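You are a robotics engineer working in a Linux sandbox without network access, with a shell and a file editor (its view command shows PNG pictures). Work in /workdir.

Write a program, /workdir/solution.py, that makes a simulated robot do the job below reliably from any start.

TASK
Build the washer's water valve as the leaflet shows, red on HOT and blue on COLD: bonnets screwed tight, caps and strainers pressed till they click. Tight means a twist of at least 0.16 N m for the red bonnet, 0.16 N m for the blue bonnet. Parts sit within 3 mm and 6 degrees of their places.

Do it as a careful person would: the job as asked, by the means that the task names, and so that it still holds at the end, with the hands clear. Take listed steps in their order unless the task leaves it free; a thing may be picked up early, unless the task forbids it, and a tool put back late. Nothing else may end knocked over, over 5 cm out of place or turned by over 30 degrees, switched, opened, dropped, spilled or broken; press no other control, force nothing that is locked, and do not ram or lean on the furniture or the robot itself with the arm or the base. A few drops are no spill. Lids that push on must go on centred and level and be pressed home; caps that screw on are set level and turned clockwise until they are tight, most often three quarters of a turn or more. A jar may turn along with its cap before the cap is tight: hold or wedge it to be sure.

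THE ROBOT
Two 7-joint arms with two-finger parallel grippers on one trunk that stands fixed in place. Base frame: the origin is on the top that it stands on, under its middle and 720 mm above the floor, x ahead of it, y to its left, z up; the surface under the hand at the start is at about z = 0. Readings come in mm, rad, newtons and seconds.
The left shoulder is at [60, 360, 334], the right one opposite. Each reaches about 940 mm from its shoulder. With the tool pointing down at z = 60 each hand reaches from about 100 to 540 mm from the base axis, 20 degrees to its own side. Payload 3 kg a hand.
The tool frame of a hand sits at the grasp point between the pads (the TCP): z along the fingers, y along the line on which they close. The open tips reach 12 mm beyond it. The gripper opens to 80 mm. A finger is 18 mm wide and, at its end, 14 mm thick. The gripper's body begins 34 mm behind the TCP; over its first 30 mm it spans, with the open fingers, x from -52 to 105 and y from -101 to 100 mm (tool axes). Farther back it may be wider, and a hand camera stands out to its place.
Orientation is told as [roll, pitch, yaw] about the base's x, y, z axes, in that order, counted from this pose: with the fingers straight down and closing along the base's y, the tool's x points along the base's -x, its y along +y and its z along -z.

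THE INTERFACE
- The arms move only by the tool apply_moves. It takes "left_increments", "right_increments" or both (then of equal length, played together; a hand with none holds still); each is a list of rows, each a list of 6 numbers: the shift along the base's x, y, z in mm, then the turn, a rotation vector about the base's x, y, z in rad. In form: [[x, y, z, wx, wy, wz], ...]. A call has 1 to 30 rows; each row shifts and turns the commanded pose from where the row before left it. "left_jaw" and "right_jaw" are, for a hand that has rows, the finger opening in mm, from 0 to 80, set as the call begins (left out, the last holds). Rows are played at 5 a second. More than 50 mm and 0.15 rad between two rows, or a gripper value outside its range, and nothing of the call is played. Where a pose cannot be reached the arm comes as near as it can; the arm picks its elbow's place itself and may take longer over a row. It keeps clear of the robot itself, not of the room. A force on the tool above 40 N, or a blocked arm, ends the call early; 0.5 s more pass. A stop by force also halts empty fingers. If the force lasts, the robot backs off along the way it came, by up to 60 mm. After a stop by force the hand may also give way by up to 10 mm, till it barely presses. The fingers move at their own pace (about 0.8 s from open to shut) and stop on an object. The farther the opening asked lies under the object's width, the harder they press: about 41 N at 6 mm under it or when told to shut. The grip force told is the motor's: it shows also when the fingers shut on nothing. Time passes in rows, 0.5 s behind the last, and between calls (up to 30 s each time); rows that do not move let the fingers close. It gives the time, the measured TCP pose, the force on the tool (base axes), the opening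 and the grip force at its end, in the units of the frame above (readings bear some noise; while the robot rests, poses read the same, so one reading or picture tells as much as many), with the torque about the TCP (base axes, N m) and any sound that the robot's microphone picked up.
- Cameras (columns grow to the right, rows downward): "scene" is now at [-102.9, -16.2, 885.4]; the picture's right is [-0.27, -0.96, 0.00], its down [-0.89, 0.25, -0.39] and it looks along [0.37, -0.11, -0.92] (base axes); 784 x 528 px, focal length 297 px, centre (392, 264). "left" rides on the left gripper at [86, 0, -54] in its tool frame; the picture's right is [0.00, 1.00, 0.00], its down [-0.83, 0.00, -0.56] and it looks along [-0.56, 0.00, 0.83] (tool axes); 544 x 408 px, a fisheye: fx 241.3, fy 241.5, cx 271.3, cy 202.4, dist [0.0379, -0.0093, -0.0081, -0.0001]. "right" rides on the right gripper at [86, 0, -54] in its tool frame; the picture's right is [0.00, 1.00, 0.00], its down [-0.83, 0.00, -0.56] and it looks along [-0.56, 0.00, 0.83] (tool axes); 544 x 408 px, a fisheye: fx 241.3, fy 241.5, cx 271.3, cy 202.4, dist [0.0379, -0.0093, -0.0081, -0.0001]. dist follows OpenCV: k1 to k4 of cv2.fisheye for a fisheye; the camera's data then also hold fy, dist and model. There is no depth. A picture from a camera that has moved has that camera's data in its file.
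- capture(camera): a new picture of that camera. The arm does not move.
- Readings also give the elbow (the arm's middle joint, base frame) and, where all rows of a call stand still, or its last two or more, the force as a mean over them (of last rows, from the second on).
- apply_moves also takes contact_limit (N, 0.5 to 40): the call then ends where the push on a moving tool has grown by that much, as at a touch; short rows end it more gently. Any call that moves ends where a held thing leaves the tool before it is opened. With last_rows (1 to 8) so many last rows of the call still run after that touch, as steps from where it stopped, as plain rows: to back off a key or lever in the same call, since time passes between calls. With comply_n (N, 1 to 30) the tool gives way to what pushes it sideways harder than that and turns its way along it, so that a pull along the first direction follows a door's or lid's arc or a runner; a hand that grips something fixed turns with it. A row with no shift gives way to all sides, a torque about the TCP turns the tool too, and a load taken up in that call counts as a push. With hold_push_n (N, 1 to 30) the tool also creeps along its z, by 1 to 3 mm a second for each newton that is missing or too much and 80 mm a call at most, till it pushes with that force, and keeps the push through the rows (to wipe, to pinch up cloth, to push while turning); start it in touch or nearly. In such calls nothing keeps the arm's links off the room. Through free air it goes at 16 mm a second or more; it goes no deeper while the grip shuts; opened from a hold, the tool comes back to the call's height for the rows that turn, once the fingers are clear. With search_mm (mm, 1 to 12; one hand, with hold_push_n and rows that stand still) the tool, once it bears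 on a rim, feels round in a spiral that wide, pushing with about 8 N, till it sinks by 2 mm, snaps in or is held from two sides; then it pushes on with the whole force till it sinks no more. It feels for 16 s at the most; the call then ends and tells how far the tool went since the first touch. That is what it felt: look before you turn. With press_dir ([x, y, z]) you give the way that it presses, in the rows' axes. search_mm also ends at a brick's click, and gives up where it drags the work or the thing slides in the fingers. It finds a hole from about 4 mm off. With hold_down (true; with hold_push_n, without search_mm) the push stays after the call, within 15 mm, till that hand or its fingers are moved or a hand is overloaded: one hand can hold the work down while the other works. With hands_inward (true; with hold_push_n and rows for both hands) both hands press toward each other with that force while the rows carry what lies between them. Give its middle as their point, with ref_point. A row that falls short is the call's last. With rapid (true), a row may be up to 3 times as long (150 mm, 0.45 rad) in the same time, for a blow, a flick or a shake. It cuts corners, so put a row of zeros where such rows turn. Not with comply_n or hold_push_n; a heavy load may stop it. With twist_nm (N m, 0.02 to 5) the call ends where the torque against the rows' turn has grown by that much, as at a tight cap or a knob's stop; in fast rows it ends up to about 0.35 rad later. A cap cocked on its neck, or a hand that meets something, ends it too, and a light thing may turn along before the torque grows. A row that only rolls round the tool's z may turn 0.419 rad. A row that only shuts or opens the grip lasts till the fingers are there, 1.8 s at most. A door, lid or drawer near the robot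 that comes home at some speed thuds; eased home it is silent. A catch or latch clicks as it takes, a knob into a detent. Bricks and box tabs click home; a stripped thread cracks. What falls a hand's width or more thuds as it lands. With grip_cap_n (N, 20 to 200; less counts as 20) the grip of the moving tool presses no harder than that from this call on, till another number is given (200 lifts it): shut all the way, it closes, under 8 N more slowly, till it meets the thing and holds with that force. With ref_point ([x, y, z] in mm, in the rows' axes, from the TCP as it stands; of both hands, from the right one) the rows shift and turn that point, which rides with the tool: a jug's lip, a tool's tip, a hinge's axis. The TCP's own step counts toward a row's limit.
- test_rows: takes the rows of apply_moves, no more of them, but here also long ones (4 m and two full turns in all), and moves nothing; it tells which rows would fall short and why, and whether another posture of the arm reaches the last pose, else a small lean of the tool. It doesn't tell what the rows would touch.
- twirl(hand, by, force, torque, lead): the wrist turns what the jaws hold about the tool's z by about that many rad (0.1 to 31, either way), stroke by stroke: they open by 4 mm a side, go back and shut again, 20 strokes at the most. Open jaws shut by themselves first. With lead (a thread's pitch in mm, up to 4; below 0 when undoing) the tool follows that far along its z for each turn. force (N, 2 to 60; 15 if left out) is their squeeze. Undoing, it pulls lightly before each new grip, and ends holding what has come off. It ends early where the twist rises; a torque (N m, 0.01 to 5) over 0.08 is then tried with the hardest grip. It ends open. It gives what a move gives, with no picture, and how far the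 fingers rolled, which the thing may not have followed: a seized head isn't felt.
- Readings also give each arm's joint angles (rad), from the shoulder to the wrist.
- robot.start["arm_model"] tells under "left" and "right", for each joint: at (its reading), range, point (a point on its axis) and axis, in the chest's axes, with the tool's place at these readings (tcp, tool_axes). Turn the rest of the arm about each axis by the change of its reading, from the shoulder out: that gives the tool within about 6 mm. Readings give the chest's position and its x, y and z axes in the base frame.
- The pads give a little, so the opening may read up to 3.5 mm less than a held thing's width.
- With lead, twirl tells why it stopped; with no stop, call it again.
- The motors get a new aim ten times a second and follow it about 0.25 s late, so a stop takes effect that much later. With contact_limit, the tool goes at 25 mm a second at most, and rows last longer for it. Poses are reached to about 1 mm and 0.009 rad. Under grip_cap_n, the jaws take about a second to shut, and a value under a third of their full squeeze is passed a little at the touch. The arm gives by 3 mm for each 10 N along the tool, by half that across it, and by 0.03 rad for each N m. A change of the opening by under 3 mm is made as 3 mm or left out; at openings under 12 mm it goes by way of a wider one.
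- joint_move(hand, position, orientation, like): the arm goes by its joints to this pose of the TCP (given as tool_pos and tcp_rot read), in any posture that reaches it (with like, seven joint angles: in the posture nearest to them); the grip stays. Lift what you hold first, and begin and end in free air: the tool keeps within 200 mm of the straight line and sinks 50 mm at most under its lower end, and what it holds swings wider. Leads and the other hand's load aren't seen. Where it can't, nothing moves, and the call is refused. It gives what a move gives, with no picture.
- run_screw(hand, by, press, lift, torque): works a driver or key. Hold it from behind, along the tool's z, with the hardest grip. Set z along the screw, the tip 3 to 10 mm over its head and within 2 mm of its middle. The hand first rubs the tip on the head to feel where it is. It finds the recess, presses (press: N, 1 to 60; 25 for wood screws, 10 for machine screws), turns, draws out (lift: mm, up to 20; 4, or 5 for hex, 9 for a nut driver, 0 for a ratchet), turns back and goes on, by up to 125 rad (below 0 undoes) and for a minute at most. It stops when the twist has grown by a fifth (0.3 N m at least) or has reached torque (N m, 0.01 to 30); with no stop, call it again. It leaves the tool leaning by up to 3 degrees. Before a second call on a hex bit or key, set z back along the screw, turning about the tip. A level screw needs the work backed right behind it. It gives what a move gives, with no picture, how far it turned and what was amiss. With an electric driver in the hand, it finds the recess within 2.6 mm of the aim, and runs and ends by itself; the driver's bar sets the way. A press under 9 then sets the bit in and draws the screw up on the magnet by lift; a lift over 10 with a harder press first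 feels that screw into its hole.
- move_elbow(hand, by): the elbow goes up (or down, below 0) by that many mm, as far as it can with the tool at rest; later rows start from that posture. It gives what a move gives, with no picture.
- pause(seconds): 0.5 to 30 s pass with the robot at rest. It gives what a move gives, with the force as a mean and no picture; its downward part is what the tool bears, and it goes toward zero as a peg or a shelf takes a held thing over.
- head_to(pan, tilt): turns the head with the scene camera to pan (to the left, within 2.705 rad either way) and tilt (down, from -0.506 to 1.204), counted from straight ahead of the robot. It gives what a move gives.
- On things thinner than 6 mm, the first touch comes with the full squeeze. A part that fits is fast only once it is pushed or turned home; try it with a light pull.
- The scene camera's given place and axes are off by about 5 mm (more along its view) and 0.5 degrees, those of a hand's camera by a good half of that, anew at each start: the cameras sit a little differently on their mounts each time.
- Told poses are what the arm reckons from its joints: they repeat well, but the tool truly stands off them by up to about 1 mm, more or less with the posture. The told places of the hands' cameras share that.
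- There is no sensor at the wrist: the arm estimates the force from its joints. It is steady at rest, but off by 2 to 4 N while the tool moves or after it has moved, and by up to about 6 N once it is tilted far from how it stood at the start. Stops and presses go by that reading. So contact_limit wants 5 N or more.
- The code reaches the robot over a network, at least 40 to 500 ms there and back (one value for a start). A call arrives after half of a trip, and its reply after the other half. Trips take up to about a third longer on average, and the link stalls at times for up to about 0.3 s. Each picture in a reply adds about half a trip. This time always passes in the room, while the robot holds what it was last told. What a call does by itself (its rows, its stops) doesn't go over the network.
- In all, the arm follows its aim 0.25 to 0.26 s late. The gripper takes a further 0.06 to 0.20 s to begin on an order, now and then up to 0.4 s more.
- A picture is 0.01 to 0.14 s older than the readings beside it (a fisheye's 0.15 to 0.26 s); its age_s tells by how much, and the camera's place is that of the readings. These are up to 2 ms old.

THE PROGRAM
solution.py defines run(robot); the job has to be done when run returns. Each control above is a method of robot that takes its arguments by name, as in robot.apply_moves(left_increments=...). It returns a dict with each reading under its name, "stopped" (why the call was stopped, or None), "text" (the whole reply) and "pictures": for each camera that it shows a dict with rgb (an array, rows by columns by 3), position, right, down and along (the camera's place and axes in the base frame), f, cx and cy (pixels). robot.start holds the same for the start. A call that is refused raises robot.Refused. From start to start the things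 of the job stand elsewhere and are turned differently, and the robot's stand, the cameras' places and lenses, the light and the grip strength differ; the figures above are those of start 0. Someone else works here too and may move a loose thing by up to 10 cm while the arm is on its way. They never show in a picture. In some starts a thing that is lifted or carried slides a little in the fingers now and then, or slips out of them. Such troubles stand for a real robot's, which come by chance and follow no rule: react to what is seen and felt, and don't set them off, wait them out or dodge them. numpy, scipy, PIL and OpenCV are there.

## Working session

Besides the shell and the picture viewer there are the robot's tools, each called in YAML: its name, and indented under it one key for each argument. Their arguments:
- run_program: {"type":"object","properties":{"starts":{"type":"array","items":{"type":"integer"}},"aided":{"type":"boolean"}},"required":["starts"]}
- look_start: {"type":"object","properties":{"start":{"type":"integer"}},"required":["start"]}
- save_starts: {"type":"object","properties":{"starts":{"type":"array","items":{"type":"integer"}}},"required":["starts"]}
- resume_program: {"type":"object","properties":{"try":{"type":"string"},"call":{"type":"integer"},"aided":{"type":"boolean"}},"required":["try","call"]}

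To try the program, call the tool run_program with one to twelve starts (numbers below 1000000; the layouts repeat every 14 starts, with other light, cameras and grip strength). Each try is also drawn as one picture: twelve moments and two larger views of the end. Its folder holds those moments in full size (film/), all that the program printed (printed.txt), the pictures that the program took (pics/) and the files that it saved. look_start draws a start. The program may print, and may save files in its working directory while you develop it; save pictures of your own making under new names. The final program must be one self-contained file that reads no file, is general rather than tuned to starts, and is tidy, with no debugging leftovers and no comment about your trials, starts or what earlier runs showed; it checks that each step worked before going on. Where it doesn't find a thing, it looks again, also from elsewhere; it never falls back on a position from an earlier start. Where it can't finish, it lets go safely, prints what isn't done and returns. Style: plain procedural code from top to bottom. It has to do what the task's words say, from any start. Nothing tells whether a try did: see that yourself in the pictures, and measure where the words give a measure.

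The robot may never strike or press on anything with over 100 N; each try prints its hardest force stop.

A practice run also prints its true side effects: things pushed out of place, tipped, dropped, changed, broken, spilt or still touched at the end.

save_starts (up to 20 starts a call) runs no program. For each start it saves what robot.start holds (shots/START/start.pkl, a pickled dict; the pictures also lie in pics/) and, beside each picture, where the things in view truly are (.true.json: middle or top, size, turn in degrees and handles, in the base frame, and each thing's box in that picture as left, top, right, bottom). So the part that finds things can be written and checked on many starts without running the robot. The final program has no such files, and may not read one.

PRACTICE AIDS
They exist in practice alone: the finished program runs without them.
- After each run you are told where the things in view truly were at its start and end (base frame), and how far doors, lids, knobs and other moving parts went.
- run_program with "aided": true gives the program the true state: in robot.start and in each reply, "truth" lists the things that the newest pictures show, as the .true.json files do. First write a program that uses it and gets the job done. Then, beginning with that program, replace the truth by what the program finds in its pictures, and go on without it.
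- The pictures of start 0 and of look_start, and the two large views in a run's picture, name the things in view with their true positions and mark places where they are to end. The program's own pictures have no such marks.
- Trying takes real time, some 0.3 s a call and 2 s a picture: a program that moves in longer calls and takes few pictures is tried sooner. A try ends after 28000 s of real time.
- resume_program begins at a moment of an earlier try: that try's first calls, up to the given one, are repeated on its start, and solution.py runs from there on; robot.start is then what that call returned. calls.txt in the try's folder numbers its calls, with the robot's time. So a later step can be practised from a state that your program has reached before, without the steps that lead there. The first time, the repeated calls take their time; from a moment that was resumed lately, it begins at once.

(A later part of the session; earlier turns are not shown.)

```bash
cd /workdir && grep -hE "^   (in|search|press|twirl|above|put|down)" runs/010_start9/printed.txt | grep -vE "^   (down|above)" | cut -c1-330 | sed 's/stopped in row//; s/(right hand)//'; grep -h "twirl" runs/010_start12/printed.txt runs/009*/printed.txt | cut -c1-300; grep -h calib runs/010*/printed.txt
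```

```text
   put 90.7 z 20.0 [ 0.15 -0.23 -0.49] F [-0.4, 0.7, 0.2] T [0.02, 0.0, 0.05] w 6.7 30.0  6 (left hand): touch;  {}
   in 128.1 z 68.5 [-0.19 -0.27  4.11] F [1.1, -0.3, -0.5] T [0.08, -0.01, 0.06] w 6.7 29.9  6 : touch;  {}
   search 136.2 z 63.5 [ 1.11  0.73 -0.89] F [0.3, -0.7, 0.9] T [-0.08, -0.13, -0.1] w 6.7 30.1  5 : it sank and bears again, or is held from two sides; the commanded pose is now the measured one {'the right tool went since the first touch': [1.2, 0.5, 0.0]}
   put 177.1 z 21.9 [-0.19  0.36 -0.44] F [0.5, -1.4, 0.0] T [0.13, -0.02, -0.03] w 6.7 29.8  6 : touch;  {}
   in 200.1 z 63.4 [ 0.34  0.37 -0.73] F [0.0, -1.7, 4.9] T [0.0, -0.03, 0.07] w 6.4 29.7 None {}
   put 236.9 z 46.6 [-0.05  0.24 -1.42] F [1.5, 1.0, 1.5] T [0.09, -0.06, -0.08] w 14.5 30.3 None {}
   in 262.8 z 90.8 [-0.05 -0.84  7.8 ] F [0.5, -1.2, 0.2] T [0.05, 0.0, 0.02] w 15.1 29.8  5 : touch;  {}
   twirl 311.5 z 87.1 [ 0.95 -0.14  4.1 ] F [0.9, 0.0, -0.3] T [0.06, -0.04, -0.07] w 24.9 0.1 None {'fingers rolled': 12.008, 'strokes': 6}
   twirl 347.1 z 83.8 [ 0.65 -0.24  0.8 ] F [-0.2, -0.7, 0.3] T [-0.01, -0.11, -0.18] w 25.5 0.0 the twist at the wrist rose to the torque asked for {'fingers rolled': 6.545, 'strokes': 5}
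   put 388.4 z 46.6 [ 0.14  0.25 -1.42] F [1.6, 1.8, 0.1] T [0.11, -0.04, -0.17] w 14.8 30.5 None {}
   in 425.0 z 90.8 [ 0.71 -0.54  7.86] F [0.5, 0.7, 0.7] T [0.0, 0.01, 0.03] w 15.1 30.4  5 : touch;  {}
   twirl 475.5 z 87.9 [0.91 0.36 4.96] F [1.0, 0.0, 0.3] T [-0.19, -0.01, 0.02] w 24.9 0.1 None {'fingers rolled': 12.008, 'strokes': 6}
   twirl 511.8 z 86.0 [ 1.01 -0.34  3.06] F [-0.3, 0.0, 0.5] T [-0.09, -0.19, -0.1] w 24.4 0.1 the twist at the wrist rose to the torque asked for {'fingers rolled': 6.615, 'strokes': 5}
   in 540.2 z 114.6 [ 0.85 -0.39 -0.16] F [2.0, -1.2, 1.7] T [0.13, 0.09, 0.03] w 8.7 30.1  19 : touch;  {}
   in 567.4 z 114.9 [0.41 0.13 0.15] F [-0.3, -0.6, 1.1] T [-0.09, -0.06, 0.01] w 8.7 29.8  19 : touch;  {}
   put 591.6 z 34.0 [0.24 0.13 0.15] F [0.5, 0.7, 1.5] T [-0.15, -0.11, 0.11] w 35.7 29.3  6 : touch;  {}
   in 623.4 z 132.9 [ 0.4  -0.   42.96] F [2.1, -0.9, 1.7] T [-0.14, -0.01, -0.19] w 34.5 30.3  10 : touch;  {}
   in 660.2 z 90.5 [0.4  0.18 0.34] F [1.4, -1.5, 1.0] T [0.03, 0.12, -0.17] w 35.7 29.4  26 : touch;  {}
   in 685.8 z 116.3 [ 0.22 -0.05  2.55] F [0.6, -1.0, 1.9] T [0.04, -0.04, -0.03] w 25.2 29.8  13 : touch;  {}
   press10 688.0 z 116.0 [0.32 0.35 2.25] F [0.6, -4.1, 10.8] T [-0.01, -0.04, -0.03] w 25.2 30.3 None {}
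   press18 690.2 z 115.0 [ 0.62 -0.25  1.25] F [-3.2, -9.3, 18.1] T [-0.09, 0.03, -0.21] w 24.9 29.7 None {'heard': 'snap'}
   press28 692.5 z 111.8 [ 1.32  0.95 -1.95] F [-0.6, -8.1, 28.3] T [-0.16, 0.16, -0.19] w 25.2 29.8 None {}
   in 716.1 z 116.3 [ 0.33 -0.27  2.38] F [0.7, 0.2, 0.6] T [0.0, 0.0, -0.07] w 24.9 30.3  13 : touch;  {}
   press10 718.4 z 115.1 [ 0.83 -0.47  1.18] F [1.5, -4.3, 9.3] T [-0.06, -0.03, -0.06] w 24.9 30.9 None {'heard': 'snap'}
   press18 720.6 z 115.1 [ 0.83 -0.37  1.18] F [-1.2, -9.9, 17.9] T [-0.14, 0.04, -0.09] w 24.9 29.9 None {}
   press28 722.8 z 113.0 [ 1.13 -0.17 -0.92] F [0.4, -8.2, 22.6] T [-0.1, 0.01, -0.05] w 25.2 29.8 None {}
   put 760.4 z 28.2 [ 0.58 -0.16 -0.28] F [1.9, 0.0, 1.3] T [0.1, 0.25, -0.1] w 9.0 30.0  6 (left hand): touch;  {}
   in 799.3 z 57.6 [ 0.23  0.83 -0.1 ] F [2.2, 1.0, 4.6] T [-0.09, 0.02, -0.07] w 9.0 29.9 None {}
   press10 801.5 z 57.5 [ 0.23  1.13 -0.2 ] F [1.7, -0.4, 9.9] T [-0.11, 0.02, -0.07] w 9.0 30.0 None {}
   press18 803.8 z 56.5 [ 0.53  0.83 -1.2 ] F [-0.4, -4.5, 17.3] T [-0.34, -0.04, 0.01] w 9.0 30.0 None {'heard': 'snap'}
   press28 806.0 z 56.4 [ 0.53  0.93 -1.3 ] F [-2.4, -9.6, 27.7] T [-0.41, -0.01, 0.01] w 9.0 29.7 None {}
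   put 834.0 z 30.6 [ 0.41 -0.14  0.28] F [1.1, 0.2, 0.9] T [-0.13, -0.02, 0.02] w 8.7 30.3  6 : touch;  {}
   in 857.9 z 58.1 [-0.46  0.14  0.59] F [0.6, 0.6, 2.9] T [0.02, 0.02, -0.12] w 9.0 29.9  8 : touch;  {}
   press10 860.1 z 57.9 [-0.26  0.64  0.39] F [-0.4, 0.1, 8.5] T [0.02, 0.02, -0.12] w 9.0 29.2 None {}
   press18 862.3 z 56.7 [-0.86  0.74 -0.81] F [-1.5, -4.2, 16.6] T [-0.19, 0.03, 0.07] w 9.0 30.3 None {'heard': 'snap'}
   press28 864.5 z 56.5 [-0.86  0.74 -1.01] F [-2.7, -8.4, 26.4] T [-0.27, 0.03, 0.07] w 9.0 30.1 None {}
   twirl 294.4 z 87.0 [-1.32 -0.48  4.19] F [0.0, -0.8, 1.0] T [0.05, -0.04, -0.03] w 25.0 0.2 None {'fingers rolled': 12.008, 'strokes': 5}
   twirl 330.2 z 84.8 [-1.02 -0.18  1.99] F [-0.5, 0.8, 1.5] T [-0.13, 0.04, -0.13] w 24.6 0.1 the twist at the wrist rose to the torque asked for {'fingers rolled': 6.44, 'strokes': 5}
   twirl 428.8 z 87.4 [-0.74 -0.19  4.55] F [-1.7, -0.2, 0.7] T [-0.05, -0.27, 0.03] w 25.6 0.1 None {'fingers rolled': 12.008, 'strokes': 5}
   twirl 473.1 z 85.5 [-0.44  0.01  2.65] F [-0.6, 0.9, 1.4] T [-0.15, -0.06, -0.1] w 26.0 0.0 the twist at the wrist rose to the torque asked for {'fingers rolled': 6.545, 'strokes': 5}
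calib left 4 [-1.34 -0.49 -2.5 ] [0.19 0.05 0.03] [ 294.95 -199.23    0.  ] -45.03474387843249 0.8787878787878788
calib right 3 [-1.37 -0.79  1.72] [ 0.43 -0.11  0.32] [ 295.35 -199.03    0.  ] -45.44109316418348 0.8493408662900188
calib left 4 [1.52 4.24 2.84] [ 0.09 -0.15 -0.22] [ 268.71 -150.04    0.  ] -89.7057610083987 0.8554533508541393
calib right 4 [-0.93  0.52 -2.12] [ 0.01 -0.16 -0.07] [ 268.06 -150.21    0.  ] -89.94143709256645 0.8615170494084899
calib left 4 [0.25 3.05 1.12] [0.2  0.05 0.02] [ 295.31 -200.24    0.  ] -44.87326665670671 0.8600525624178712
calib right 3 [-0.74 -3.06  1.36] [-0.1   0.02 -0.01] [ 295.3  -200.21    0.  ] -44.94604276346598 0.8671328671328671
calib right 4 [-1.04  4.11  4.21] [-0.15  0.13  0.09] [295.05 199.56   0.  ] -134.83820979154936 0.8844386080105056
calib left 2 [ 1.98  4.11 -0.3 ] [0.16 0.18 0.03] [294.48 199.63   0.  ] -135.14103827302145 0.8823529411764706
```

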